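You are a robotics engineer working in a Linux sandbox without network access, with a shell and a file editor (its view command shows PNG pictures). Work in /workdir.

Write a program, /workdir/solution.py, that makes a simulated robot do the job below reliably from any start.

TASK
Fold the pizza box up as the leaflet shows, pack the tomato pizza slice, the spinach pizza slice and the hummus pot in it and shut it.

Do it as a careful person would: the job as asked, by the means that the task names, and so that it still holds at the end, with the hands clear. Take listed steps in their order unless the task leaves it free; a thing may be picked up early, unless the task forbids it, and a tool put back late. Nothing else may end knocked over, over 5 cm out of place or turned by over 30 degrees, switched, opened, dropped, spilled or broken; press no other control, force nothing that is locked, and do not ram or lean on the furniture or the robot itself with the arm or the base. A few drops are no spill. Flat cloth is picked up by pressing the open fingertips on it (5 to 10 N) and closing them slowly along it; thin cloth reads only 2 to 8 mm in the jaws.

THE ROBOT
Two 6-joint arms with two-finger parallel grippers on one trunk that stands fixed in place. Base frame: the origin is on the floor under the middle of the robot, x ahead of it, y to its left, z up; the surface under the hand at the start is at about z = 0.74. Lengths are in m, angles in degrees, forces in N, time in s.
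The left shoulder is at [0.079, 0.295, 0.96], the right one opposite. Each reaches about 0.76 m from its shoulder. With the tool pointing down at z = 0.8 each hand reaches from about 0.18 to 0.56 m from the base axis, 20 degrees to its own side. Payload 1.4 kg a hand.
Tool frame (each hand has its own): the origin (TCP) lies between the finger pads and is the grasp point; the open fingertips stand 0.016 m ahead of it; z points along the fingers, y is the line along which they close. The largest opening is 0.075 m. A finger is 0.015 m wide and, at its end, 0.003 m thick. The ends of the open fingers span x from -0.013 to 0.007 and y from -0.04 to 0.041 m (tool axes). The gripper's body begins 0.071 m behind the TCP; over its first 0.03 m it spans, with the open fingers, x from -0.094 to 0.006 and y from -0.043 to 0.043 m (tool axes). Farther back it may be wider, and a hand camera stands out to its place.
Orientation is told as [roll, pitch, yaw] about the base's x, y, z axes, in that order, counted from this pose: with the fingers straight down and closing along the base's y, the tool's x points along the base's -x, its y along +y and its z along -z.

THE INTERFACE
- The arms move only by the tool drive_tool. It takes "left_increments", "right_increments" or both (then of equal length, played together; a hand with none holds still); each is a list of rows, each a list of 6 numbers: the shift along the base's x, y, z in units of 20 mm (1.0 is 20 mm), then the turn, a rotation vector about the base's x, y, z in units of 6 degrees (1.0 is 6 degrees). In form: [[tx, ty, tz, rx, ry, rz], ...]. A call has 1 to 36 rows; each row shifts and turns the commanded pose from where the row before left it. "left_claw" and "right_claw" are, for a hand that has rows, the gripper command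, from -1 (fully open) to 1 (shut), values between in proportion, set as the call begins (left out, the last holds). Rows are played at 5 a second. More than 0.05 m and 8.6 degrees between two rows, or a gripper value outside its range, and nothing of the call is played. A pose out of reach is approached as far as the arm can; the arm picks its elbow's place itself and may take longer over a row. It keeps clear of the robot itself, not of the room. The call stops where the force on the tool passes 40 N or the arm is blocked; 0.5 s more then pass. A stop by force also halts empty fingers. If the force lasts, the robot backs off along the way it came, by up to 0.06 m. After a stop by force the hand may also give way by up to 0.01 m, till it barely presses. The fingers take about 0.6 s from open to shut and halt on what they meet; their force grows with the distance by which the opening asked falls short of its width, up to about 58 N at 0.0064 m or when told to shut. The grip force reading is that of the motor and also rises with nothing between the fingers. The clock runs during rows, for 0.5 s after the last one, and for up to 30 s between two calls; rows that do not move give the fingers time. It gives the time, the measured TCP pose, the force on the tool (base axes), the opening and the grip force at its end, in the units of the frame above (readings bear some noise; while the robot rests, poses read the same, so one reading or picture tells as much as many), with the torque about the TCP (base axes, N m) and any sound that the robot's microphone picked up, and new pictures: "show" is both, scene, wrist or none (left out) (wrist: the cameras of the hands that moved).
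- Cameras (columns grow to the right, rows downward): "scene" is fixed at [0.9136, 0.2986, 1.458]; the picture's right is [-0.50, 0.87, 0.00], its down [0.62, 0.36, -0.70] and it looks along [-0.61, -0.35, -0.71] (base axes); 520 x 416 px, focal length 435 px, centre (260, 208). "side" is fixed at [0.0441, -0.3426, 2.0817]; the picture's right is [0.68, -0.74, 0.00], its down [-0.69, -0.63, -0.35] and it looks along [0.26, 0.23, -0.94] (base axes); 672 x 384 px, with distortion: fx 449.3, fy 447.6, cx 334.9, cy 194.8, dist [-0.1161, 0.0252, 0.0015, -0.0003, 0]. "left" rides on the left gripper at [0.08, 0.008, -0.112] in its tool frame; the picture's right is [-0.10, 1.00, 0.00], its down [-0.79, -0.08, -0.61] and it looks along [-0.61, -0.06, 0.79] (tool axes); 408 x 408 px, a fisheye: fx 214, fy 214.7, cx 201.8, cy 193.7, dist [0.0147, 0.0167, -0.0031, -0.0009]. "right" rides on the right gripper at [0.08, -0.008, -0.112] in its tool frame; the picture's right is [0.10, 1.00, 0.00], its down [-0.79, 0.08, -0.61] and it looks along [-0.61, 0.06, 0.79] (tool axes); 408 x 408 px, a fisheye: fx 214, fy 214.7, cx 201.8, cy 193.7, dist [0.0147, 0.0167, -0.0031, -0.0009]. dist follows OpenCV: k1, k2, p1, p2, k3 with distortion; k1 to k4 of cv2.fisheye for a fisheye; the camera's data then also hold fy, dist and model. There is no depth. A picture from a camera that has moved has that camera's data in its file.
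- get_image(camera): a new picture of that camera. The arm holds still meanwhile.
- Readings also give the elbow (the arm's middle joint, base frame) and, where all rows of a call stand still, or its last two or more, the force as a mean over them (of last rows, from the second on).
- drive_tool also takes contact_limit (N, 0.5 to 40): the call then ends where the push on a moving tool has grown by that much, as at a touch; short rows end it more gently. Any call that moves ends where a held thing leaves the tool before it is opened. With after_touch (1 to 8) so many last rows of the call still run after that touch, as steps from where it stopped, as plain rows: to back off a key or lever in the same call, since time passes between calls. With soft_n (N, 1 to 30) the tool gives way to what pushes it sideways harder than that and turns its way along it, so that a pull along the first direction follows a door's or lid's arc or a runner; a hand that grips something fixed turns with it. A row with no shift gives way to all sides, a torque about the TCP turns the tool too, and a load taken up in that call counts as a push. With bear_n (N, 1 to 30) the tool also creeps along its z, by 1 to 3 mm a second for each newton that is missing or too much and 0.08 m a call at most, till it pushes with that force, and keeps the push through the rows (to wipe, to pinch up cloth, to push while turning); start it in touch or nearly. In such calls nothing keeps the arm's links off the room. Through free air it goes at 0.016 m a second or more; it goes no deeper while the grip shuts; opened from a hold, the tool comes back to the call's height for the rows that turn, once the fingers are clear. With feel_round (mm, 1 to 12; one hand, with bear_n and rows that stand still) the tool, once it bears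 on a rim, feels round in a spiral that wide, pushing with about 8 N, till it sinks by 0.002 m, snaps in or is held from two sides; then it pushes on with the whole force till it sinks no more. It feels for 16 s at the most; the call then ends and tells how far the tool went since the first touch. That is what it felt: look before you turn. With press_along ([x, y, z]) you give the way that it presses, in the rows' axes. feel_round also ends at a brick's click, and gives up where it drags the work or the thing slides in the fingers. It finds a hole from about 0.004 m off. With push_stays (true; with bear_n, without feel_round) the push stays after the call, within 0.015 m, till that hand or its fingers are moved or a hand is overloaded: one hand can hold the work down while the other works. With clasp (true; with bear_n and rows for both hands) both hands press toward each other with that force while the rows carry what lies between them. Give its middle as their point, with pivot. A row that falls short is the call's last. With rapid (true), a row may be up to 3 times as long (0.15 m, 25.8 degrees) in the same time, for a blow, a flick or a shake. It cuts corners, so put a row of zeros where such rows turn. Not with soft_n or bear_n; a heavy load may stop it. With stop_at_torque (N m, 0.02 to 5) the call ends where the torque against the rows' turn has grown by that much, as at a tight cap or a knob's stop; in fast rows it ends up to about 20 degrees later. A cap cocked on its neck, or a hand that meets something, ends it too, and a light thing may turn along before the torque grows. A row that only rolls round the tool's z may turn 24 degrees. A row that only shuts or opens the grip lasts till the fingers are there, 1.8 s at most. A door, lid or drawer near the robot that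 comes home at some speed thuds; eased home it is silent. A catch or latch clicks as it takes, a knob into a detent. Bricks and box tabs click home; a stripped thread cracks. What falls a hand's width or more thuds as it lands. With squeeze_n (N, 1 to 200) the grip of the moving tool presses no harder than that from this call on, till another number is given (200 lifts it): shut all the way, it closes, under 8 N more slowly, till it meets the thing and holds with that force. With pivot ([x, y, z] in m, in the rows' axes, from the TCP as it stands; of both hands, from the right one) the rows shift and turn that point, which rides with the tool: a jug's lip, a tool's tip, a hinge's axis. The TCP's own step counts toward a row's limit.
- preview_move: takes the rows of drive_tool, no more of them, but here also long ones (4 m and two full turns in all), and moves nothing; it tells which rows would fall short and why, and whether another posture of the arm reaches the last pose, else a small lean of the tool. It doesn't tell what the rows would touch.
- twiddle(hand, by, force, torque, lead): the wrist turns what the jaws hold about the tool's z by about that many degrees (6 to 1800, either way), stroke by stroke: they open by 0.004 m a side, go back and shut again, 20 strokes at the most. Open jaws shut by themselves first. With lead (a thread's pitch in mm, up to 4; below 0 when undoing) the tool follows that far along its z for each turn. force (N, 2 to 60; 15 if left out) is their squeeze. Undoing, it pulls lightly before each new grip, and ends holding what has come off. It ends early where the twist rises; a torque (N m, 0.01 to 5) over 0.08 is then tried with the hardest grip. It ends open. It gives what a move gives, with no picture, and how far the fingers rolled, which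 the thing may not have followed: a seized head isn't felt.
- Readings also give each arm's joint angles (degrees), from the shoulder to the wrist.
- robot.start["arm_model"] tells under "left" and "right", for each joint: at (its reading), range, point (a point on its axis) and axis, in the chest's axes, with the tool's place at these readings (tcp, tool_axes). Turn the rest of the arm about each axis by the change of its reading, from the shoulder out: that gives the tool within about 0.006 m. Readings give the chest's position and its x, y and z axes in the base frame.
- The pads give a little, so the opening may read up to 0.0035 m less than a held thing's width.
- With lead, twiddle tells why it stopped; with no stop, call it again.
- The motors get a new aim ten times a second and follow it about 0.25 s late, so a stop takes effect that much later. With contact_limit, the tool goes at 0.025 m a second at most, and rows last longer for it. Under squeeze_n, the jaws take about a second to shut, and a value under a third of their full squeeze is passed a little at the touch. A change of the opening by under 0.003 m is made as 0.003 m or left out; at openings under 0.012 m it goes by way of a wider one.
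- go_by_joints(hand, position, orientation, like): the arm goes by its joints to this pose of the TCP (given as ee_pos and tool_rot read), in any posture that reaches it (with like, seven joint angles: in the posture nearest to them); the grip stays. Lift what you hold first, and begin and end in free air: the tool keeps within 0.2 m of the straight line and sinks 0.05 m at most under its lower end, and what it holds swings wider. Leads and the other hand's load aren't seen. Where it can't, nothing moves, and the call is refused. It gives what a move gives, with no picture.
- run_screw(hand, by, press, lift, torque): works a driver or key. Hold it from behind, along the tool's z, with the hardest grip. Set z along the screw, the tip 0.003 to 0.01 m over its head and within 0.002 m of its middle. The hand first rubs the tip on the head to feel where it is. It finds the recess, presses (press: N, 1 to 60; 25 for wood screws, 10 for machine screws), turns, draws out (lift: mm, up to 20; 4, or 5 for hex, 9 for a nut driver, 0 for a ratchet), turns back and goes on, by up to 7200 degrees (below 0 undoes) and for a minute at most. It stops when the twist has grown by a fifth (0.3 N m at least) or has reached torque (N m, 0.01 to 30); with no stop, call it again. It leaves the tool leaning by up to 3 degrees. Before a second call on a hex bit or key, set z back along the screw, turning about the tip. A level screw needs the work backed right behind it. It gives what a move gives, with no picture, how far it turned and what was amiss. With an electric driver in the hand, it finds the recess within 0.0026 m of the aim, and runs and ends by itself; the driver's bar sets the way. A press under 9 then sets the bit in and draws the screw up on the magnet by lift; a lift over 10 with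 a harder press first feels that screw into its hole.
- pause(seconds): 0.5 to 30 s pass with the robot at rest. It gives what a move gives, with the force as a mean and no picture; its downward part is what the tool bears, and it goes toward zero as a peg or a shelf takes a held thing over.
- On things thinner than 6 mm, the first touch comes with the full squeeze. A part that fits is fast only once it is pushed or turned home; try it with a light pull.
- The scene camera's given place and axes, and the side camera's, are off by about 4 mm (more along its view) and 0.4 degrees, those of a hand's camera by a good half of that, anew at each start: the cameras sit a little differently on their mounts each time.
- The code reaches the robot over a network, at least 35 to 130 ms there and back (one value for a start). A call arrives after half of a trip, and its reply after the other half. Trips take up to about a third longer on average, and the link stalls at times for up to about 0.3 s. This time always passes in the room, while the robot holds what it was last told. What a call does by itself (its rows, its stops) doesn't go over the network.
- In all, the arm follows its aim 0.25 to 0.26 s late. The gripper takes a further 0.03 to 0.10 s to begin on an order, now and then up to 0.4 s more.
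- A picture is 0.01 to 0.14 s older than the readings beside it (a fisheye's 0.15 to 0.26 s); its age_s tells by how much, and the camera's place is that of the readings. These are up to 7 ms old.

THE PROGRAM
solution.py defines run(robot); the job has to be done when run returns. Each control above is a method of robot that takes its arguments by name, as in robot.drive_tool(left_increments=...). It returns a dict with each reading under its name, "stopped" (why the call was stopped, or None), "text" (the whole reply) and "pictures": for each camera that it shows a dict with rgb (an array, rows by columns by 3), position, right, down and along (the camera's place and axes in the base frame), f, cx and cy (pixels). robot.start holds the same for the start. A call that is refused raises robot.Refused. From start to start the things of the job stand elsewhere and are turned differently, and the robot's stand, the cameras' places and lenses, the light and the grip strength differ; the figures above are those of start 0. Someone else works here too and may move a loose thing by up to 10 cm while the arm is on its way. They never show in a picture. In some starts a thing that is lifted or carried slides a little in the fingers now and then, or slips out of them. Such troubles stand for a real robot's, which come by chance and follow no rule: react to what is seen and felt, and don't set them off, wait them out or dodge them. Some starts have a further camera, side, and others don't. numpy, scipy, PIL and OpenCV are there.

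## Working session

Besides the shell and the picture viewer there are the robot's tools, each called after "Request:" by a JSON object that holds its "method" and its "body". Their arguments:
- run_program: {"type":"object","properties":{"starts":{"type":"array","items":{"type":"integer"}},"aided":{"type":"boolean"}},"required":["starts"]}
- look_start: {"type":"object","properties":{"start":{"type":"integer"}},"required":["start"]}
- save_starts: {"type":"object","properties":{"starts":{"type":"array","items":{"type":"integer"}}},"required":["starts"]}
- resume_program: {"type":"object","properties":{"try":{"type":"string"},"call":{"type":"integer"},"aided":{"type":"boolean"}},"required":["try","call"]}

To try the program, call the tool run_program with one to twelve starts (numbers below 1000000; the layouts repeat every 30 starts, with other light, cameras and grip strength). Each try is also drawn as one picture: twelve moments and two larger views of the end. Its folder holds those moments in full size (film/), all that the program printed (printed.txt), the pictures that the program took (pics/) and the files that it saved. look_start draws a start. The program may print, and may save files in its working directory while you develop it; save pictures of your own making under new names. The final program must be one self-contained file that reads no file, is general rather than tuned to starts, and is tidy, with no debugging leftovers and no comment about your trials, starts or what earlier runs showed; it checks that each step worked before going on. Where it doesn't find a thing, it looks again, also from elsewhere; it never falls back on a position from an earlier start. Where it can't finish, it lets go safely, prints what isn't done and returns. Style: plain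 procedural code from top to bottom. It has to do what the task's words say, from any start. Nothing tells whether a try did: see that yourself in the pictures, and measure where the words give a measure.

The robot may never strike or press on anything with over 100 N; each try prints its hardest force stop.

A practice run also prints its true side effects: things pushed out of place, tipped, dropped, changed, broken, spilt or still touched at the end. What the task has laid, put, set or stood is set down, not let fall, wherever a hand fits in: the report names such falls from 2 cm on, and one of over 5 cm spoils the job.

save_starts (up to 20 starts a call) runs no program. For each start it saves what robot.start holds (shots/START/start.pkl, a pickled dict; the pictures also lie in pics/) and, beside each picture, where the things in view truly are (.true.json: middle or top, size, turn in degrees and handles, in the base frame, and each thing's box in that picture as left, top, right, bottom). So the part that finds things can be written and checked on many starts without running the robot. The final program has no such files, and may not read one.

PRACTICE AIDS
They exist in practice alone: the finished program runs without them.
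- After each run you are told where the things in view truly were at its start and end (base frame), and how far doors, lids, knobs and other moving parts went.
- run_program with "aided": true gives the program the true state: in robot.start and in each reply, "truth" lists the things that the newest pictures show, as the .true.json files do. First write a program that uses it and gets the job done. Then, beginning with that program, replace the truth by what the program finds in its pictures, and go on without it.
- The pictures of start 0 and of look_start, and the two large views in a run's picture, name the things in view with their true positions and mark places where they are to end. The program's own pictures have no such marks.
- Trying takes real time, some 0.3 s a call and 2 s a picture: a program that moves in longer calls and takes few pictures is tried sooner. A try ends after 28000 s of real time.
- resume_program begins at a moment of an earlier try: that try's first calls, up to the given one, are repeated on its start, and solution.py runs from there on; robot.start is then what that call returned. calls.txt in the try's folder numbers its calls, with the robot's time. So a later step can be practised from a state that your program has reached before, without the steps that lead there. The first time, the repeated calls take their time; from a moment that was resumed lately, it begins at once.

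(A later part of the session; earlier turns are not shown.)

View /workdir/runs/067_start14/film.png

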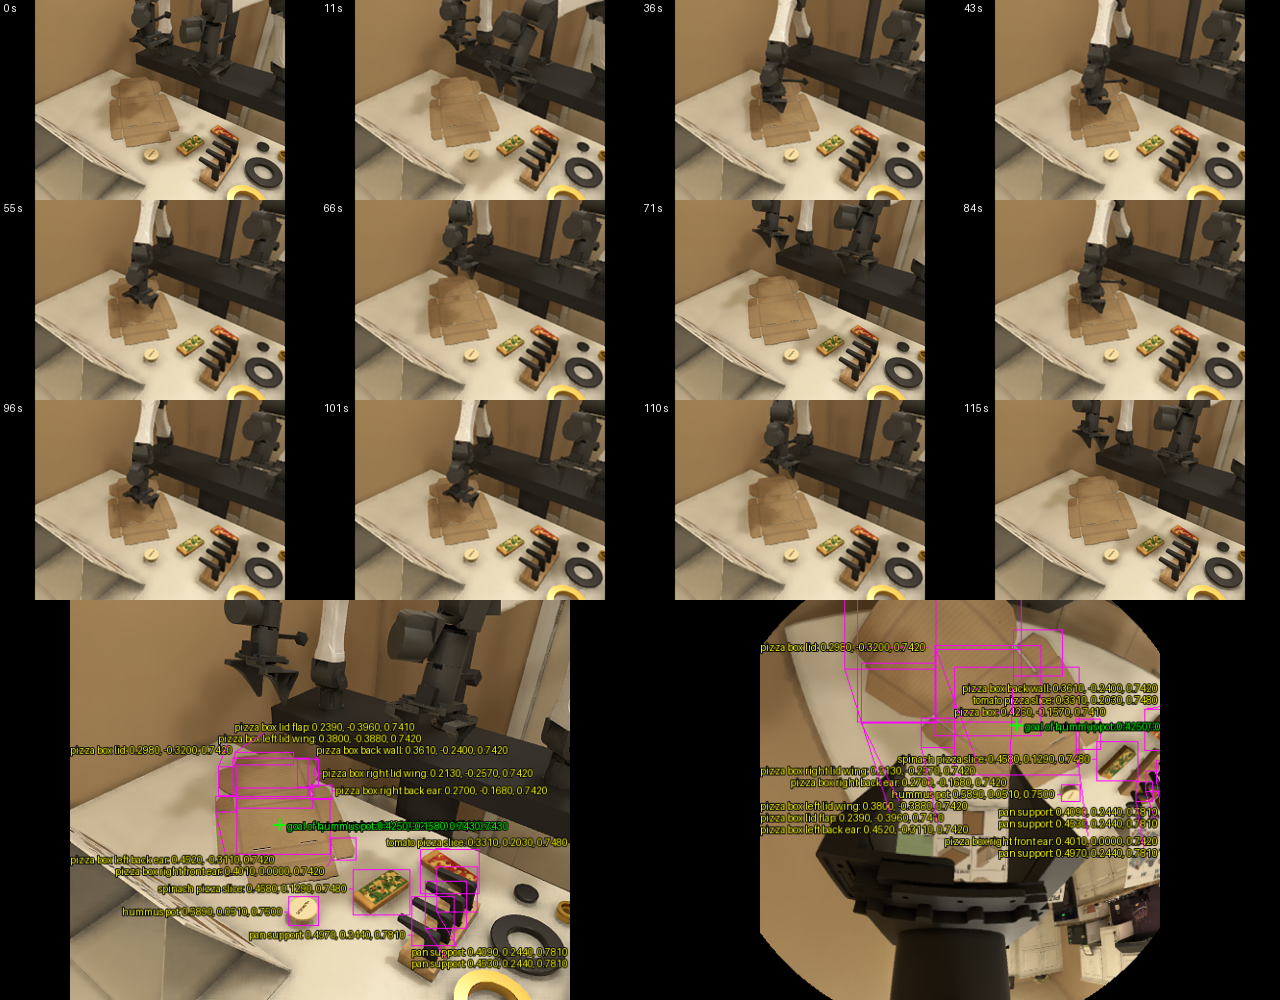

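```bash
cd /workdir && ls && wc -l src/*.py && cat src/a_geom.py
```

```text
build.py
final.py
lib.py
old
pics
runs
shots
solution.py
src
start0
tmp
  157 src/a_geom.py
  346 src/b_track.py
  307 src/c_arm.py
  201 src/d_see.py
  165 src/dev.py
  133 src/e_place.py
  364 src/f_fold.py
   37 src/h_main.py
 1710 total
import numpy as np
import cv2
from scipy.spatial import cKDTree
from scipy.spatial.transform import Rotation


# ---------------------------------------------------------------- poses

def unit(v):
    v = np.asarray(v, float)
    return v / np.linalg.norm(v)


def cosd(angle):
    return np.cos(np.radians(angle))


def sind(angle):
    return np.sin(np.radians(angle))


def mm(*values):
    return np.array(values, float) / 1000


def turn(vector_deg):
    return cv2.Rodrigues(np.radians(np.asarray(vector_deg, float)))[0]


def turn_vector(matrix):
    return Rotation.from_matrix(matrix).as_rotvec(degrees=True)


def pose(position=(0, 0, 0), matrix=None):
    T = np.eye(4)
    T[:3, 3] = position
    if matrix is not None:
        T[:3, :3] = matrix
    return T


def inverse(T):
    return pose(-T[:3, :3].T @ T[:3, 3], T[:3, :3].T)


def apply(T, points):
    return np.asarray(points, float) @ T[:3, :3].T + T[:3, 3]


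def about(point, vector_deg):
    """The motion that turns space about a line through a point."""
    R = turn(vector_deg)
    return pose(np.asarray(point, float) - R @ np.asarray(point, float), R)


def tool_matrix(roll, pitch, yaw):
    return Rotation.from_euler("xyz", [roll, pitch, yaw], degrees=True).as_matrix() @ np.diag([-1.0, 1.0, -1.0])


def read_pose(reply, hand):
    return pose(reply[hand + "_ee_pos"], tool_matrix(*reply[hand + "_tool_rot"]))


# ---------------------------------------------------------------- cameras

def camera_pose(picture):
    axes = np.stack([picture["right"], picture["down"], picture["along"]], 1)
    u, _, vt = np.linalg.svd(axes)
    return pose(picture["position"], u @ vt)


def project(picture, points):
    """Pixels of points that are given in the camera's own frame."""
    x, y, z = points[..., 0], points[..., 1], points[..., 2]
    if picture.get("model") == "fisheye":
        k = picture["dist"]
        r = np.hypot(x, y) + 1e-12
        angle = np.minimum(np.arctan2(r, z), 1.5)
        a2 = angle * angle
        scale = angle * (1 + a2 * (k[0] + a2 * (k[1] + a2 * (k[2] + a2 * k[3])))) / r
        x, y = x * scale, y * scale
    else:
        z = np.maximum(z, 1e-3)
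        x, y = np.clip(x / z, -1.5, 1.5), np.clip(y / z, -1.5, 1.5)
        if picture.get("dist") is not None:
            k1, k2, p1, p2, k3 = picture["dist"]
            r2 = x * x + y * y
            scale = 1 + r2 * (k1 + r2 * (k2 + r2 * k3))
            x, y = (x * scale + 2 * p1 * x * y + p2 * (r2 + 2 * x * x),
                    y * scale + p1 * (r2 + 2 * y * y) + 2 * p2 * x * y)
    return np.stack([picture["f"] * x + picture["cx"], picture.get("fy", picture["f"]) * y + picture["cy"]], -1)


def sample(image, pixels):
    flat = pixels.reshape(-1, pixels.shape[-2], 2).astype(np.float32)
    values = cv2.remap(image, flat[..., 0], flat[..., 1], cv2.INTER_LINEAR, borderMode=cv2.BORDER_CONSTANT)
    return values.reshape(pixels.shape[:-1] + image.shape[2:])


# ---------------------------------------------------------------- the blank
# Box frame, in m: origin on the table under the floor's middle, x to the far side wall, y to the front wall.

CARD = 0.0026
MID = CARD / 2


def mirrored(half):
    return half + [(-x, y) for x, y in reversed(half)]


def blank_panels():
    """name: (parent, point on the crease, axis of the fold, outline), as the blank lies flat."""
    panels = {
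        "floor": (None, (0, 0), (1, 0), mirrored([(91.5, -81.5), (91.5, 81.5)])),
        "front": ("floor", (0, 81.5), (1, 0), mirrored([(91.5, 81.5), (91.5, 130.6)])),
        "top": ("front", (0, 130.6), (1, 0), mirrored([(88.2, 130.6), (88.2, 137.4)])),
        "inner": ("top", (0, 137.4), (1, 0), mirrored([(88.2, 137.4), (86.2, 184.2), (67, 184.2), (65, 187),
                                                        (35, 187), (33, 184.2)])),
        "back": ("floor", (0, -81.5), (-1, 0), mirrored([(91.5, -130.8), (91.5, -81.5)])),
        "lid": ("back", (0, -130.8), (-1, 0), mirrored([(87, -284.2), (87, -130.8)])),
        "flap": ("lid", (0, -284.2), (-1, 0), mirrored([(70.5, -324.5), (82, -284.2)])),
    }
    for name, s in (("far", 1), ("near", -1)):
        def side(points):
            return [(s * x, y) for x, y in points][::s]
        panels[name + " side"] = ("floor", (s * 91.5, 0), (0, -s),
                                  side([(91.5, -78.3), (140.6, -78.3), (140.6, 78.3), (91.5, 78.3)]))
        panels[name + " front ear"] = (name + " side", (0, 78.3), (1, 0),
                                       side([(94.5, 78.3), (138.8, 78.3), (138.8, 119), (128, 137.5), (94.5, 137.5)]))
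        panels[name + " back ear"] = (name + " side", (0, -78.3), (-1, 0),
                                      side([(94.5, -133.5), (128, -133.5), (138.8, -115), (138.8, -78.3), (94.5, -78.3)]))
        panels[name + " wing"] = ("lid", (s * 87, 0), (0, -s),
                                  side([(87, -275.7), (127.6, -261), (127.6, -180), (116.3, -157.7), (104.3, -143.7), (87, -135)]))
    return {name: (parent, np.array([*point, 0]) / 1000 + [0, 0, MID], np.array([*axis, 0.0]), np.array(outline) / 1000)
            for name, (parent, point, axis, outline) in panels.items()}


PANELS = blank_panels()
HINGES = [name for name in PANELS if name != "floor"]


def panel_poses(angles):
    """For each panel, the motion that takes it from where it lies flat to where it stands at these fold angles."""
    poses = {"floor": np.eye(4)}
    for name in HINGES:
        parent, point, axis, _ = PANELS[name]
        poses[name] = poses[parent] @ about(point, axis * angles.get(name, 0.0))
    return poses


def inside(outline, points):
    """Which of the points lie within a polygon."""
    a, b = outline, np.roll(outline, -1, 0)
    x, y = points[..., 0, None], points[..., 1, None]
    spans = (a[:, 1] > y) != (b[:, 1] > y)
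    cross = a[:, 0] + (y - a[:, 1]) * (b[:, 0] - a[:, 0]) / (b[:, 1] - a[:, 1] + 1e-15)
    return (spans & (x < cross)).sum(-1) % 2 == 1
```

```bash
cd /workdir && cat src/c_arm.py src/b_track.py
```

```text
from b_track import *


# ---------------------------------------------------------------- the arms

HANDS = ("left", "right")
JOINTS = [0, 1, 3, 4, 5, 6]
STIFFNESS = np.array([80.0, 80, 80, 10, 10, 10])       # N m per radian
FLEX = np.array([0.03, 0.035, 0.065, 0.065, 0.1, 0])   # the share of a joint's give that its reading misses
MOST_LEAD, MOST_GAP = 12.0, 0.11                       # how far a command may lead: degrees a joint, m at the tool
TIP = (0, 0, 16)                                       # mm: between the fingertips, in the tool's frame
WIDEST = 75.0                                          # mm
TABLE = 0.74

world = {}                                             # the robot, its last reply and all that is known of the scene


class Halted(Exception):
    """A move ended against something, or what the hand worked on was not as it should be."""


class NotDone(Exception):
    """A step could not be finished."""


def start_arms(robot):
    reply = robot.start
    world.update(robot=robot, reply=reply, heard="")
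    for hand in HANDS:
        model = reply["arm_model"][hand]
        chest = pose(reply["chest position"], np.array(reply["chest axes"]).T)
        u, _, vt = np.linalg.svd(chest[:3, :3] @ np.array(model["tool_axes"]).T)
        world[hand] = {
            "points": apply(chest, np.array(model["point"])[JOINTS]),
            "axes": np.array([unit(chest[:3, :3] @ model["axis"][k]) for k in JOINTS]),
            "at": np.array(model["at"])[JOINTS], "range": np.array(model["range"])[JOINTS],
            "tool": pose(apply(chest, model["tcp"]), u @ vt),
            "command": read_pose(reply, hand),
            "offset": np.zeros(6),                     # true joint angles less those read
            "lag": np.array([[0.33, 1.05, 0.45, 0.55, 0.75, 0.45],           # command less reading, turning up
                             [-0.37, -1.15, -0.9, -0.47, -0.8, -0.6]]),      # and turning down
            "push": np.zeros(6),                       # force and torque that the tool is asked to exert
        }


def forward(hand, joints):
    """The tool's pose at these joint angles, and its Jacobian."""
    arm = world[hand]
    T, points, axes = np.eye(4), [], []
    for point, axis, angle in zip(arm["points"], arm["axes"], joints - arm["at"]):
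        points.append(apply(T, point))
        axes.append(T[:3, :3] @ axis)
        T = T @ about(point, axis * angle)
    T = T @ arm["tool"]
    return T, np.hstack([np.cross(axes, T[:3, 3] - points), axes]).T


def pose_error(goal, T):
    return np.r_[goal[:3, 3] - T[:3, 3], cv2.Rodrigues(goal[:3, :3] @ T[:3, :3].T)[0].ravel()]


def solve(hand, goal, joints):
    """Joint angles for a tool pose, from a guess near by, and whether they meet it."""
    for _ in range(25):
        T, J = forward(hand, joints)
        error = pose_error(goal, T)
        if np.abs(error).max() < 2e-5:
            return joints, True
        step = np.degrees(np.linalg.solve(J.T @ J + 1e-6 * np.eye(6), J.T @ error))
        joints = joints + step / max(1.0, np.abs(step).max() / 25)
    return joints, False


def joint_room(hand, goal):
    """By how many degrees the joints stay within their ranges at a pose; below zero where it is out of reach."""
    arm = world[hand]
    way = goal[:3, 3] - arm["points"][0]
    heading = np.degrees(np.arctan2(way[1], way[0])) * np.sign(arm["axes"][0][2])
    joints, met = solve(hand, goal, np.array([heading, 45.0, 90, 45, 90, 0]))
    joints = (joints - arm["offset"] + 180) % 360 - 180
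    return np.minimum(joints - arm["range"][:, 0], arm["range"][:, 1] - joints).min() if met else -90.0


def read_joints(hand):
    reply = world["reply"]
    return solve(hand, read_pose(reply, hand), np.array(reply[hand + "_joint angles"])[JOINTS])[0]


def give(hand, joints, push):
    """How far each joint's command has to lead for the tool to push with this force and torque."""
    J = forward(hand, joints)[1]
    lead = J.T @ push / STIFFNESS
    return np.degrees(lead) / max(1.0, np.degrees(np.abs(lead).max()) / MOST_LEAD, np.linalg.norm(J[:3] @ lead) / MOST_GAP)


def true_joints(hand):
    joints = read_joints(hand) + world[hand]["offset"]
    return joints - FLEX * give(hand, joints, world[hand]["push"])


def true_pose(hand):
    return forward(hand, true_joints(hand))[0]


def opening(hand):
    return world["reply"][hand + "_opening"] * 1000


def wrench(T, at, force):
    """Force and torque about the TCP, for a force in the box's axes at a point of the tool (mm), and a torque if given."""
    load = (np.r_[force, 0, 0, 0][:6].reshape(2, 3) @ world["box"][:3, :3].T).ravel()
    return load + np.r_[0, 0, 0, np.cross(T[:3, :3] @ mm(*at), load[:3])]


def between(a, b, step, turn_step=4.0):
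    """Poses from after a up to b, evenly spaced."""
    shift, spin = b[:3, 3] - a[:3, 3], turn_vector(b[:3, :3] @ a[:3, :3].T)
    count = int(max(1, np.ceil(np.linalg.norm(shift) / step), np.ceil(np.linalg.norm(spin) / turn_step)))
    return [pose(a[:3, 3] + shift * k / count, turn(spin * k / count) @ a[:3, :3]) for k in range(1, count + 1)]


def command_pose(hand, joints):
    limits = world[hand]["range"]
    return forward(hand, np.clip(joints, limits[:, 0] + 1.5, limits[:, 1] - 1.5))[0]


def commands_for(hand, path, pushes):
    """Commands that make the soft, rubbing joints follow a path of true poses and exert the given pushes."""
    arm = world[hand]
    joints = [true_joints(hand)]
    for goal in path:
        joints.append(solve(hand, goal, joints[-1])[0])
    joints = np.array(joints)
    loads = [(1 + FLEX) * give(hand, q, push) for q, push in zip(joints, [arm["push"]] + pushes)]
    steps = np.diff(joints, axis=0)
    middle, half = arm["lag"].mean(0), (arm["lag"][0] - arm["lag"][1]) / 2
    aims, lead = [], np.zeros(6)
    for k in range(len(steps)):
        ahead = steps[k:k + 3].sum(0) if k + 1 < len(steps) else steps[max(0, k - 2):].sum(0)
        lead = np.where(np.abs(ahead) > 0.06, np.sign(ahead), lead * 0.7)
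        if k == 0:
            aims.append(joints[0] + middle + half * lead * 0.8 + loads[0])
        aims.append(joints[k + 1] + middle + half * lead + loads[k + 1])
    arm["push"] = pushes[-1]
    return [command_pose(hand, q - arm["offset"]) for q in aims], joints


def play(commands, jaws=None, **options):
    """Send lists of commanded poses, one for each hand that moves. Gives whether all of it was played."""
    rows = {}
    for hand, poses in commands.items():
        rows[hand] = []
        for goal in poses:
            for T in between(world[hand]["command"], goal, 0.045, 8.0):
                error = pose_error(T, world[hand]["command"])
                rows[hand].append(np.r_[error[:3] / 0.02, np.degrees(error[3:]) / 6].round(5).tolist())
                world[hand]["command"] = T
    count = max(len(r) for r in rows.values())
    for first in range(0, count, 36):
        call = dict(options)
        for hand, r in rows.items():
            call[hand + "_increments"] = (r + [[0.0] * 6] * (count - len(r)))[first:first + 36]
            if jaws and hand in jaws:
                call[hand + "_claw"] = float(np.clip(1 - 2 * jaws[hand] / WIDEST, -1, 1))
        reply = world["reply"] = world["robot"].drive_tool(**call)
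        world["heard"] += " ".join(line for line in reply["text"].split("\n") if line.startswith("heard"))
        if reply["stopped"]:
            held = {hand: world[hand]["push"] for hand in HANDS}
            for hand in HANDS:
                world[hand].update(command=read_pose(reply, hand), push=np.zeros(6))
            for hand in HANDS:
                if hand not in commands and held[hand].any():
                    lean_on(hand, held[hand])
            if "left the tool" not in reply["stopped"]:
                raise Halted(reply["stopped"])
            return False
        for hand in rows:
            if hand + " hand out of reach" in reply["text"]:
                restart_command(hand)
                raise Halted("a pose was out of reach")
    return True


def restart_command(hand):
    """Make the commanded pose known again after the arm has fallen short of it."""
    reply = world["reply"]
    world[hand].update(command=read_pose(reply, hand), push=np.zeros(6))
    world["reply"] = world["robot"].go_by_joints(hand=hand, position=reply[hand + "_ee_pos"], orientation=reply[hand + "_tool_rot"],
                                                 like=reply[hand + "_joint angles"])


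def lean_on(hand, push):
    """Exert a force and torque from where the tool stands."""
    arm, joints = world[hand], true_joints(hand)
    arm["push"] = push
    play({hand: [command_pose(hand, joints - arm["offset"] + arm["lag"].mean(0) + (1 + FLEX) * give(hand, joints, push))]})


def follow(hand, path, push=(0, 0, 0), at=TIP, jaws=None, rest=1, fade=4, **options):
    """Take the tool along true poses, one a row, while its push (N, box axes) goes over to the given ones."""
    arm = world[hand]
    forces = np.broadcast_to(np.asarray(push, float), (len(path), np.shape(push)[-1]))
    for _ in range(4):
        shares = np.minimum(1, np.arange(1, len(path) + 1) / min(len(path), fade))
        pushes = [arm["push"] * (1 - share) + share * wrench(T, at, force) for T, force, share in zip(path, forces, shares)]
        commands, joints = commands_for(hand, path, pushes)
        if play({hand: commands + commands[-1:] * rest}, None if jaws is None else {hand: jaws}, **options):
            return joints
        here = true_pose(hand)
        nearest = np.argmin([np.linalg.norm(pose_error(T, here) * [1, 1, 1, 0.1, 0.1, 0.1]) for T in path])
        left = np.minimum(np.arange(nearest, max(len(path), nearest + 3)), len(path) - 1)
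        path, forces = [path[k] for k in left], forces[left]
    raise Halted("the move was cut short again and again")


def stay(hand, rows, push=(0, 0, 0), **options):
    follow(hand, [true_pose(hand)] * rows, push, **options)


def move(hand, *goals, step=0.02, **options):
    """Go through free air by way of these poses, easing in at the end, and learn how far the joints lag."""
    arm, path = world[hand], [true_pose(hand)]
    for goal in goals:
        if len(path) == 1 or np.abs(pose_error(goal, path[-1])).max() > 1e-4:
            path += between(path[-1], goal, step, 5.0)
    last = pose_error(path[-1], path[-2])
    ending = [pose(path[-1][:3, 3] - last[:3] * f, turn(-np.degrees(last[3:]) * f) @ path[-1][:3, :3]) for f in (0.45, 0.15, 0)]
    joints = follow(hand, path[1:-1] + ending, **options)
    if len(joints) > 4 and "push" not in options:
        reached = read_joints(hand)
        lag, last = solve(hand, arm["command"], reached)[0] - reached, joints[-1] - joints[-4]
        for j in np.where((np.abs(last) > 0.4) & (np.abs(last) < 5))[0]:
            way = int(last[j] < 0)
            if abs(lag[j] - arm["lag"][way, j]) < 1.0:
                arm["lag"][way, j] += 0.3 * np.clip(lag[j] - arm["lag"][way, j], -0.5, 0.5)


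def settle(hand, goal, within=1.2):
    """Nudge the tool till it is within so many mm of its goal; a joint that has hardly any way to go is left alone."""
    arm = world[hand]
    weight = np.array([1000, 1000, 700, 60, 60, 40.0])
    middle, half = arm["lag"].mean(0), (arm["lag"][0] - arm["lag"][1]) / 2
    for _ in range(4):
        joints = read_joints(hand)
        T, J = forward(hand, joints + arm["offset"])
        error = pose_error(goal, T) * weight
        if np.linalg.norm(error[:3]) < within and np.linalg.norm(error[3:]) < 1.5:
            break
        used = np.ones(6, bool)
        while True:
            step = np.zeros(6)
            step[used] = np.degrees(np.linalg.lstsq(J[:, used] * weight[:, None], error, rcond=0.002)[0])
            size = np.where(used, np.abs(step), np.inf)
            if size.min() > 0.2 or used.sum() == 2:
                break
            used[size.argmin()] = False
        aims = [joints + middle + f * step + g * half * np.sign(step) for f, g in ((0, 0.6), (0.6, 0.9), (1, 0.95))]
        play({hand: [command_pose(hand, q) for q in aims]})


def steer(hand, path, pushes, at=TIP, extra=(0, 0, 0), gain=0.5, **options):
    """Follow a short stretch in touch with the work. Gives the push to add on the next one, to make up what it fell short."""
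    pushes = np.array(pushes, float)
    pushes[..., :3] += extra
    follow(hand, path, pushes, at, **options)
    T, J = forward(hand, true_joints(hand))
    J = J[:3] + np.cross(J[3:].T, T[:3, :3] @ mm(*at)).T
    short = apply(path[-1], mm(*at)) - apply(T, mm(*at))
    more = np.clip(gain * np.linalg.solve(J @ (J / STIFFNESS).T, short) @ world["box"][:3, :3], -1.5, 1.5)
    world[hand]["push"] = world[hand]["push"] + wrench(T, at, more)
    return extra + more


# Poses over the box are given in mm in its frame.

def facing(yaw=0, lean=0, tilt=0):
    """The tool's axes: turned by yaw, its fingertips tilted away from the robot and then leant toward the front wall."""
    return turn([lean, 0, 0]) @ turn([0, -tilt, 0]) @ tool_matrix(0, 0, yaw)


def spot(point, axes, at=TIP, frame=None):
    """The tool's pose that has a point of it at a place over the box, or in another frame."""
    return (world["box"] if frame is None else frame) @ pose(mm(*point) - axes @ mm(*at), axes)


def where(hand, at=TIP):
    return apply(inverse(world["box"]) @ true_pose(hand), mm(*at)) * 1000


def raised(T, height):
    return pose(mm(0, 0, height)) @ T


def lifted(T, height):
    """The pose, raised if need be till the fingertips are so many mm over the table."""
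    return raised(T, max(0, height - (apply(T, mm(*TIP))[2] - TABLE) * 1000))


def approach(hand, goal, height=105, **options):
    """Go to a pose by way of a safe height."""
    move(hand, lifted(true_pose(hand), height), lifted(goal, height), goal, step=0.03, **options)


def stretches(way, rows):
    """The rows of numbers that lead evenly from each line of a table to the next."""
    way = np.array(way, float)
    return [np.linspace(a, b, rows + 1)[1:] for a, b in zip(way, way[1:])]
from a_geom import *


# ---------------------------------------------------------------- fitting the box to pictures

def edge_samples(step=0.005):
    """Points along the blank's cut edges and creases: panel, panel beyond (-1: none), place, direction, outward."""
    rows, names = [], list(PANELS)
    for number, name in enumerate(names):
        outline = PANELS[name][3]
        for a, b in zip(outline, np.roll(outline, -1, 0)):
            length, along = np.linalg.norm(b - a), unit(b - a)
            out = np.array([along[1], -along[0]])
            count = int(length / step) if length > 0.008 else 0
            for point in a + (b - a) * (np.arange(count)[:, None] + 0.5) / max(count, 1):
                beyond = [k for k, other in enumerate(names) if inside(PANELS[other][3], point + out * 0.0005)]
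                if not beyond or PANELS[names[beyond[0]]][0] == name:
                    rows.append([number, beyond[0] if beyond else -1, *point, MID, *along, 0, *out, 0])
< truncated lines 326-401 >
... project(picture, local)
    tangent = ahead - pixel
    length = np.sqrt(dot(tangent, tangent)) + 1e-9
    normal = tangent[:, ::-1] * [1, -1] / length
    normal *= np.where(dot(normal, beside - pixel) < 0, -1, 1)
    seen = (pixel > 4).all(1) & (pixel < np.array(picture["rgb"].shape[1::-1]) - 5).all(1) & (local[0, :, 2] > 0.01)
    return [a[seen] for a in (index, point, pixel, normal, np.minimum(1.0, length[:, 0] * 1.5), bare)]


def make_view(picture, camera, centre, covariance):
    """A picture with its camera's pose, how unsure that is, and maps of brightness, brownness and what isn't the robot."""
    rgb = picture["rgb"].astype(np.float32)
    soft = cv2.GaussianBlur(rgb, (0, 0), 1.2) + 3
    low, high = np.percentile(soft[..., 2], [80, 97])
    white = np.median(soft[(soft[..., 2] >= low) & (soft[..., 2] <= high)], 0)
    shade = np.log(soft / white)
    brown = shade[..., 0] - shade[..., 2]
    dark = (shade[..., 0] < -2.2) | (shade[..., 0] < -0.85) & (brown < 0.05 - 0.3 * shade[..., 0])
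    dark = cv2.morphologyEx(dark.astype(np.uint8), cv2.MORPH_OPEN, np.ones((3, 3), np.uint8))
    return {"picture": picture, "pose": camera, "centre": centre, "covariance": covariance, "shade": shade, "brown": brown,
            "light": np.log(cv2.GaussianBlur(0.4 * rgb[..., 1] + 0.6 * rgb[..., 2], (0, 0), 0.6) + 20),
            "free": 1 - cv2.dilate(dark, np.ones((3, 3), np.uint8)).astype(np.float32)}


def edge_strength(view, pixel, normal, bare, reach):
    """How much of an edge there is at each half pixel across the edge points, and where that can be told."""
    steps = np.arange(-reach - 2, reach + 2.01, 0.5)
    line = pixel[:, None] + steps[None, :, None] * normal[:, None]
    along = 1.5 * normal[:, None, ::-1] * [1, -1]
    light = sum(sample(view["light"], line + k * along) for k in (-1, 0, 1)) / 3
    free = sample(view["free"], line) > 0.9
    free = free[:, :-8] & free[:, 8:] & free[:, 4:-4]
    step = light[:, 6:-2] - light[:, 2:-6]
    furrow = np.minimum(light[:, :-8], light[:, 8:]) - light[:, 4:-4]
    return np.where(bare[:, None], step / 0.16, np.maximum(np.abs(step), 2 * furrow) / 0.09) * free, free, steps[4:-4]


def edge_support(views, box, angles, index=EDGES, reach=1.0):
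    """For each of these edge points, summed over the views: the weight with which it is found, and is to be seen."""
    found, due = np.zeros((2, len(EDGES)))
    panels = placed_panels(box, angles)
    for view in views:
        seen, _, pixel, normal, weight, bare = visible_edges(view, panels, index)
        if len(seen):
            strength, free, _ = edge_strength(view, pixel, normal, bare, reach)
            weight = weight * free.all(1) * np.where(bare, 1.0, 0.6)
            found[seen] += weight * np.clip(strength.max(1) * 1.5 - 0.5, 0, 1)
            due[seen] += weight
    return found, due


def match_edges(view, panels, index, reach):
    """Look for the card's edge across each visible edge point."""
    index, point, pixel, normal, weight, bare = visible_edges(view, panels, index)
    keep = bare | (reach < 7)
    index, point, pixel, normal, weight, bare = (a[keep] for a in (index, point, pixel, normal, weight, bare))
    if len(index) == 0:
        return index, point, pixel, normal, weight
    strength, _, steps = edge_strength(view, pixel, normal, bare, reach)
    peak = (strength[:, 1:-1] >= np.maximum(strength[:, :-2], strength[:, 2:])) & (strength[:, :-2] * strength[:, 2:] > 0)
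    j = 1 + np.argmax(peak * np.minimum(strength, 2.5)[:, 1:-1] * np.exp(-0.6 * (steps[1:-1] / reach) ** 2), 1)
    i = np.arange(len(j))
    a, b, c = strength[i, j - 1], strength[i, j], strength[i, j + 1]
    shift = steps[j] + 0.5 * np.clip(0.5 * (a - c) / (a - 2 * b + c - 1e-9), -1, 1)
    good = peak[i, j - 1] & (b > 0.6)
    local = np.einsum("nji,nj->ni", panels[EDGE_PANEL[index], :3, :3], point - panels[EDGE_PANEL[index], :3, 3])
    return [a[good] for a in (index, local, pixel + shift[:, None] * normal, normal, weight * np.where(bare, 1.0, 0.4))]


def pixel_slopes(picture, back, point, normal):
    """The points' pixels, and how fast these move along the normals as the points move in space."""
    pixels = project(picture, apply(back, point + np.vstack([np.zeros(3), np.eye(3) * 1e-4])[:, None]))
    return pixels[0], dot(pixels[1:] - pixels[0], normal)[..., 0].T / 1e-4


def fit_box(views, box, angles, box_spread, angle_spread, reaches, index=EDGES):
    """Adjust the box's pose, its fold angles and the cameras' poses till the card's edges match the pictures."""
    size = 6 + len(HINGES)
    prior = np.zeros((size + 6 * len(views),) * 2)
    prior[:size, :size] = np.diag(np.r_[box_spread, [angle_spread[name] for name in HINGES]] ** -2.0)
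    for k, view in enumerate(views):
        prior[size + 6 * k:size + 6 * k + 6, size + 6 * k:size + 6 * k + 6] = np.linalg.inv(view["covariance"])
    angles, moved = dict(angles), np.zeros(len(prior))
    for reach in reaches:
        matches = [match_edges(view, placed_panels(box, angles), index, reach) for view in views]
        for _ in range(3):
            panels = placed_panels(box, angles)
            information, pull = prior.copy(), prior @ moved
            for k, (view, (seen, local, found, normal, weight)) in enumerate(zip(views, matches)):
                point = np.einsum("nij,nj->ni", panels[EDGE_PANEL[seen], :3, :3], local) + panels[EDGE_PANEL[seen], :3, 3]
                pixel, slope = pixel_slopes(view["picture"], inverse(view["pose"]), point, normal)
                J = np.zeros((len(seen), len(prior)))
                J[:, :3], J[:, 3:6] = slope, np.radians(np.cross(point - box[:3, 3], slope))
                moment = np.cross(point, slope)
                for j, name in enumerate(HINGES):
                    axis, crease = panels[j + 1, :3, :3] @ PANELS[name][2], apply(panels[j + 1], PANELS[name][1])
                    J[:, 6 + j] = np.radians(moment @ axis + slope @ np.cross(crease, axis)) * MOVED_BY[EDGE_PANEL[seen], j]
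                J[:, size + 6 * k:size + 6 * k + 6] = -np.c_[slope, np.radians(np.cross(point - view["centre"], slope))]
                error = dot(pixel - found, normal)[:, 0]
                weight = 0.3 * weight / (max(0.6, reach / 5) ** 2 + error ** 2)
                information += J.T @ (J * weight[:, None])
                pull += J.T @ (weight * error)
            step = -np.linalg.solve(information, pull)
            moved += step
            box = pose(step[:3]) @ about(box[:3, 3], step[3:6]) @ box
            for j, name in enumerate(HINGES):
                angles[name] += step[6 + j]
            for view, d in zip(views, step[size:].reshape(-1, 6)):
                view["pose"] = pose(d[:3]) @ about(view["centre"], d[3:]) @ view["pose"]
    return box, angles, np.sqrt(np.diag(np.linalg.inv(information)))


def scan_angle(views, box, angles, name, values, index):
    """How well the pictures bear out each of these angles of one crease."""
    scores = []
    for value in values:
        found, due = edge_support(views, box, {**angles, name: value}, index, 1.5)
        scores.append(found.sum() - 0.45 * due.sum())
    return np.array(scores)


def seen_at(view, image, points):
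    return sample(image, project(view["picture"], apply(inverse(view["pose"]), points)))


def best_places(score, T, reach, step, spins, count=1):
    """Try a pose shifted over a square grid and turned about its z; score(places, axes) rates the tries."""
    shifts = np.arange(-np.round(reach / step), np.round(reach / step) + 1) * step
    places = apply(T, np.stack(np.meshgrid(shifts, shifts, [0.0]), -1).reshape(-1, 3))
    axes = [T[:3, :3] @ turn([0, 0, spin]) for spin in spins]
    scores, found = np.array([score(places[:, None], R) for R in axes]), []
    for _ in range(count):
        j, k = np.unravel_index(scores.argmax(), scores.shape)
        found.append((scores[j, k], pose(places[k], axes[j])))
        scores[max(0, j - 2):j + 3, np.linalg.norm(places - places[k], axis=1) < 2.5 * step] = -np.inf
    return found


def search_box(views, box, angles, reach, spin):
    """The place on the table, within a reach and a turn of this one, where the box's outline best parts card from table."""
    probes = []
    for view in views:
        _, point, _, aside, bare = edges_from(view["pose"][:3, 3], placed_panels(box, angles), EDGES[::3])
        out = aside[bare] @ box[:3, :3] * [1, 1, 0]
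        card = np.clip((view["brown"] - 0.14) / 0.16, 0, 1)
        probes.append((view, apply(inverse(box), point[bare]), out / (np.sqrt(dot(out, out)) + 1e-9),
                       card * view["free"], (1 - card) * view["free"]))

    def scorer(gap):
        return lambda places, R: sum((seen_at(view, card, places + (point - gap * out) @ R.T)
                                      * seen_at(view, table, places + (point + gap * out) @ R.T)).sum(1)
                                     for view, point, out, card, table in probes)

    rough = best_places(scorer(0.015), box, reach, 0.02, np.arange(-spin, spin + 1, 7.5), 5)
    return max((best_places(scorer(0.007), T, 0.018, 0.006, np.arange(-8, 9, 2))[0] for _, T in rough), key=lambda p: p[0])[1]


FINGER_OUTLINE = [
    [(8.3, -39.1, 11.3), (7.7, -44.0, -14.0), (8.1, -52.3, -34.8), (7.9, -59.2, -51.3), (8.1, -59.2, -69.3)],
    [(-35.2, -37.4, -32.9), (-16.0, -36.4, -4.7), (6.2, -35.8, 12.0)],
    [(1.3, 36.6, 17.0), (-24.2, 37.1, -9.3), (-45.9, 37.4, -42.2)],
    [(8.0, 60.6, -58.7), (7.6, 60.0, -52.4), (8.6, 50.9, -34.3), (8.4, 43.0, -14.5), (7.8, 39.2, 10.3)],
    [(3.2, -5.5, -61.5), (2.5, -25.8, -61.0)], [(2.3, 18.3, -71.8), (2.2, -1.1, -71.8)]]


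def fit_mount(picture, mount, mirror):
    """Where a hand's camera truly sits on the tool, from the outline of the open fingers (mm, of the right hand)."""
    pieces = np.array([pair for line in FINGER_OUTLINE for pair in zip(line, line[1:])]) * [1, mirror, 1] / 1000
    span = pieces[:, 1] - pieces[:, 0]
    point = (pieces[:, :1] + span[:, None] * np.linspace(0.1, 0.9, 7)[:, None]).reshape(-1, 3)
    along = np.repeat(span, 7, 0) * 0.02 * mirror
    red = cv2.GaussianBlur(picture["rgb"][..., 0].astype(np.float32), (0, 0), 0.7)
    prior, moved = np.diag(np.repeat([0.002, 0.25], 3) ** -2.0), np.zeros(6)
    for reach in (12, 7, 4, 2.5, 2):
        pixel, ahead = project(picture, apply(inverse(mount), np.stack([point, point + along])))
        normal = (ahead - pixel)[:, ::-1] * [-1, 1] / np.linalg.norm(ahead - pixel, axis=1)[:, None]
        steps = np.arange(-reach - 1, reach + 1.01, 0.25)
        line = sample(red, pixel[:, None] + steps[None, :, None] * normal[:, None])
        rise = (line[:, 8:] - line[:, :-8]) * (line[:, :-8] < 90)
        error, slope = steps[4:-4][rise.argmax(1)], pixel_slopes(picture, inverse(mount), point, normal)[1]
        J, step = -np.c_[slope, np.radians(np.cross(point - mount[:3, 3], slope))], np.zeros(6)
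        for _ in range(4):
            weight = 0.5 * (rise.max(1) > 25) / ((reach / 6) ** 2 + (error - J @ step) ** 2)
            step = np.linalg.solve(J.T @ (J * weight[:, None]) + prior, J.T @ (weight * error) - prior @ moved)
        moved += step
        mount = pose(step[:3]) @ about(mount[:3, 3], step[3:]) @ mount
    return mount, np.mean((rise.max(1) > 25) & (np.abs(error - J @ step) < 0.6))


# ---------------------------------------------------------------- finding the food
# A piece's frame has its origin in the middle of its top; a slice has its crust at +y.

TOMATO, SPINACH, POT = "tomato pizza slice", "spinach pizza slice", "hummus pot"
FOOD_SIZE = {TOMATO: mm(48, 104, 16), SPINACH: mm(48, 104, 16), POT: mm(52, 52, 21)}
RING = np.array([[cosd(a), sind(a), 0] for a in range(0, 360, 15)])


def ramp(value, low, high):
    return np.clip((value - low) / (high - low), 0, 1)


def slice_scorer(view, name, gap):
    """Rates places by how well a rectangle of topping, of this slice's colour, ends at its border."""
    red, yellow = view["shade"][..., 0] - view["shade"][..., 1], view["shade"][..., 1] - view["shade"][..., 2]
    sauce = ramp(red, 0.42, 0.58) * ramp(red - yellow, -0.15, 0.05) if name == TOMATO else ramp(-red, -0.04, 0.08) * ramp(yellow, 0.2, 0.35)
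    topping = np.maximum(sauce, ramp(-red, -0.24, -0.14) * ramp(yellow, 0.3, 0.42))
    rim = [(s * 21.5, y, 0, s, 0, 0) for s in (-1, 1) for y in np.linspace(-44, 32, 10)]
    rim = np.array(rim + [(x, y, 0, 0, s, 0) for s, y in ((-1, -50), (1, 39)) for x in np.linspace(-15, 15, 5)])
    within, beyond = (rim[:, :3] / 1000 + s * gap * rim[:, 3:] for s in (-1, 1))
    middle = np.array([(x, y, 0) for x in (-12, 0, 12) for y in np.linspace(-42, 32, 9)]) / 1000
    crust = np.array([(x, 45.5, 0) for x in (-14, 0, 14)]) / 1000
    bread, cheese = ramp(view["brown"], 0.45, 0.65), ramp(-red, -0.42, -0.28) * ramp(yellow, 0.3, 0.42)

    def score(places, R):
        def at(image, points):
            return seen_at(view, image, places + points @ R.T)
        border = (at(topping, within) * (1 - at(topping, beyond))).mean(1)
        colours = ramp(at(sauce, middle).mean(1), 0.03, 0.25) * ramp(at(cheese, middle).mean(1), -0.05, 0.08)
        return (0.85 * border + 0.15 * at(bread, crust).mean(1)) * colours
    return score


def pot_scorer(view, name, gap):
    """Rates places by how well a cream disc, brighter than what is round it and with a word on it, shows there."""
    bright = view["shade"][..., :2].mean(2)
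    yellow = view["shade"][..., 1] - view["shade"][..., 2]
    cream = ramp(bright, -0.4, -0.2) * ramp(-view["brown"], -0.5, -0.36) * (0.3 + 0.7 * ramp(yellow, 0.02, 0.1))
    within, beyond, word = RING * (0.026 - gap), RING * (0.026 + gap), np.vstack([RING[::3] * 0.004, RING[::2] * 0.009])

    def score(places, R):
        def at(image, points):
            return seen_at(view, image, places + points @ R.T)
        lid = at(bright, within)
        rim = ramp(lid - at(bright, beyond) + np.maximum(0, at(yellow, within) - at(yellow, beyond)), 0.0, 0.2)
        middle = at(bright, word).mean(1)
        darker = ramp(np.median(lid, 1) - middle, -0.02, 0.05) * ramp(middle, -0.9, -0.6)
        return (rim * at(cream, within)).mean(1) * (0.3 + 0.7 * darker)
    return score


def search_food(views, name, T, reach, spin):
    """The best place for a piece of food within a reach and a turn of this one, and how well it shows there (0 to 1 a view)."""
    def scorer(gap):
        scores = [(pot_scorer if name == POT else slice_scorer)(view, name, gap) for view in views]
        return lambda places, R: sum(score(places, R) for score in scores)

    def spins(most, step):
        return [0] if name == POT else np.arange(-most, most + 0.1, step)

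    fine = scorer(0.004)
    rough = best_places(scorer(0.007), T, reach, 0.008, spins(spin, 15), 4)
    score, T = max((best_places(fine, T, 0.008, 0.002, spins(9, 3))[0] for _, T in rough), key=lambda p: p[0])
    return best_places(scorer(0.002), T, 0.003, 0.00075, spins(3, 1))[0][1], score
```

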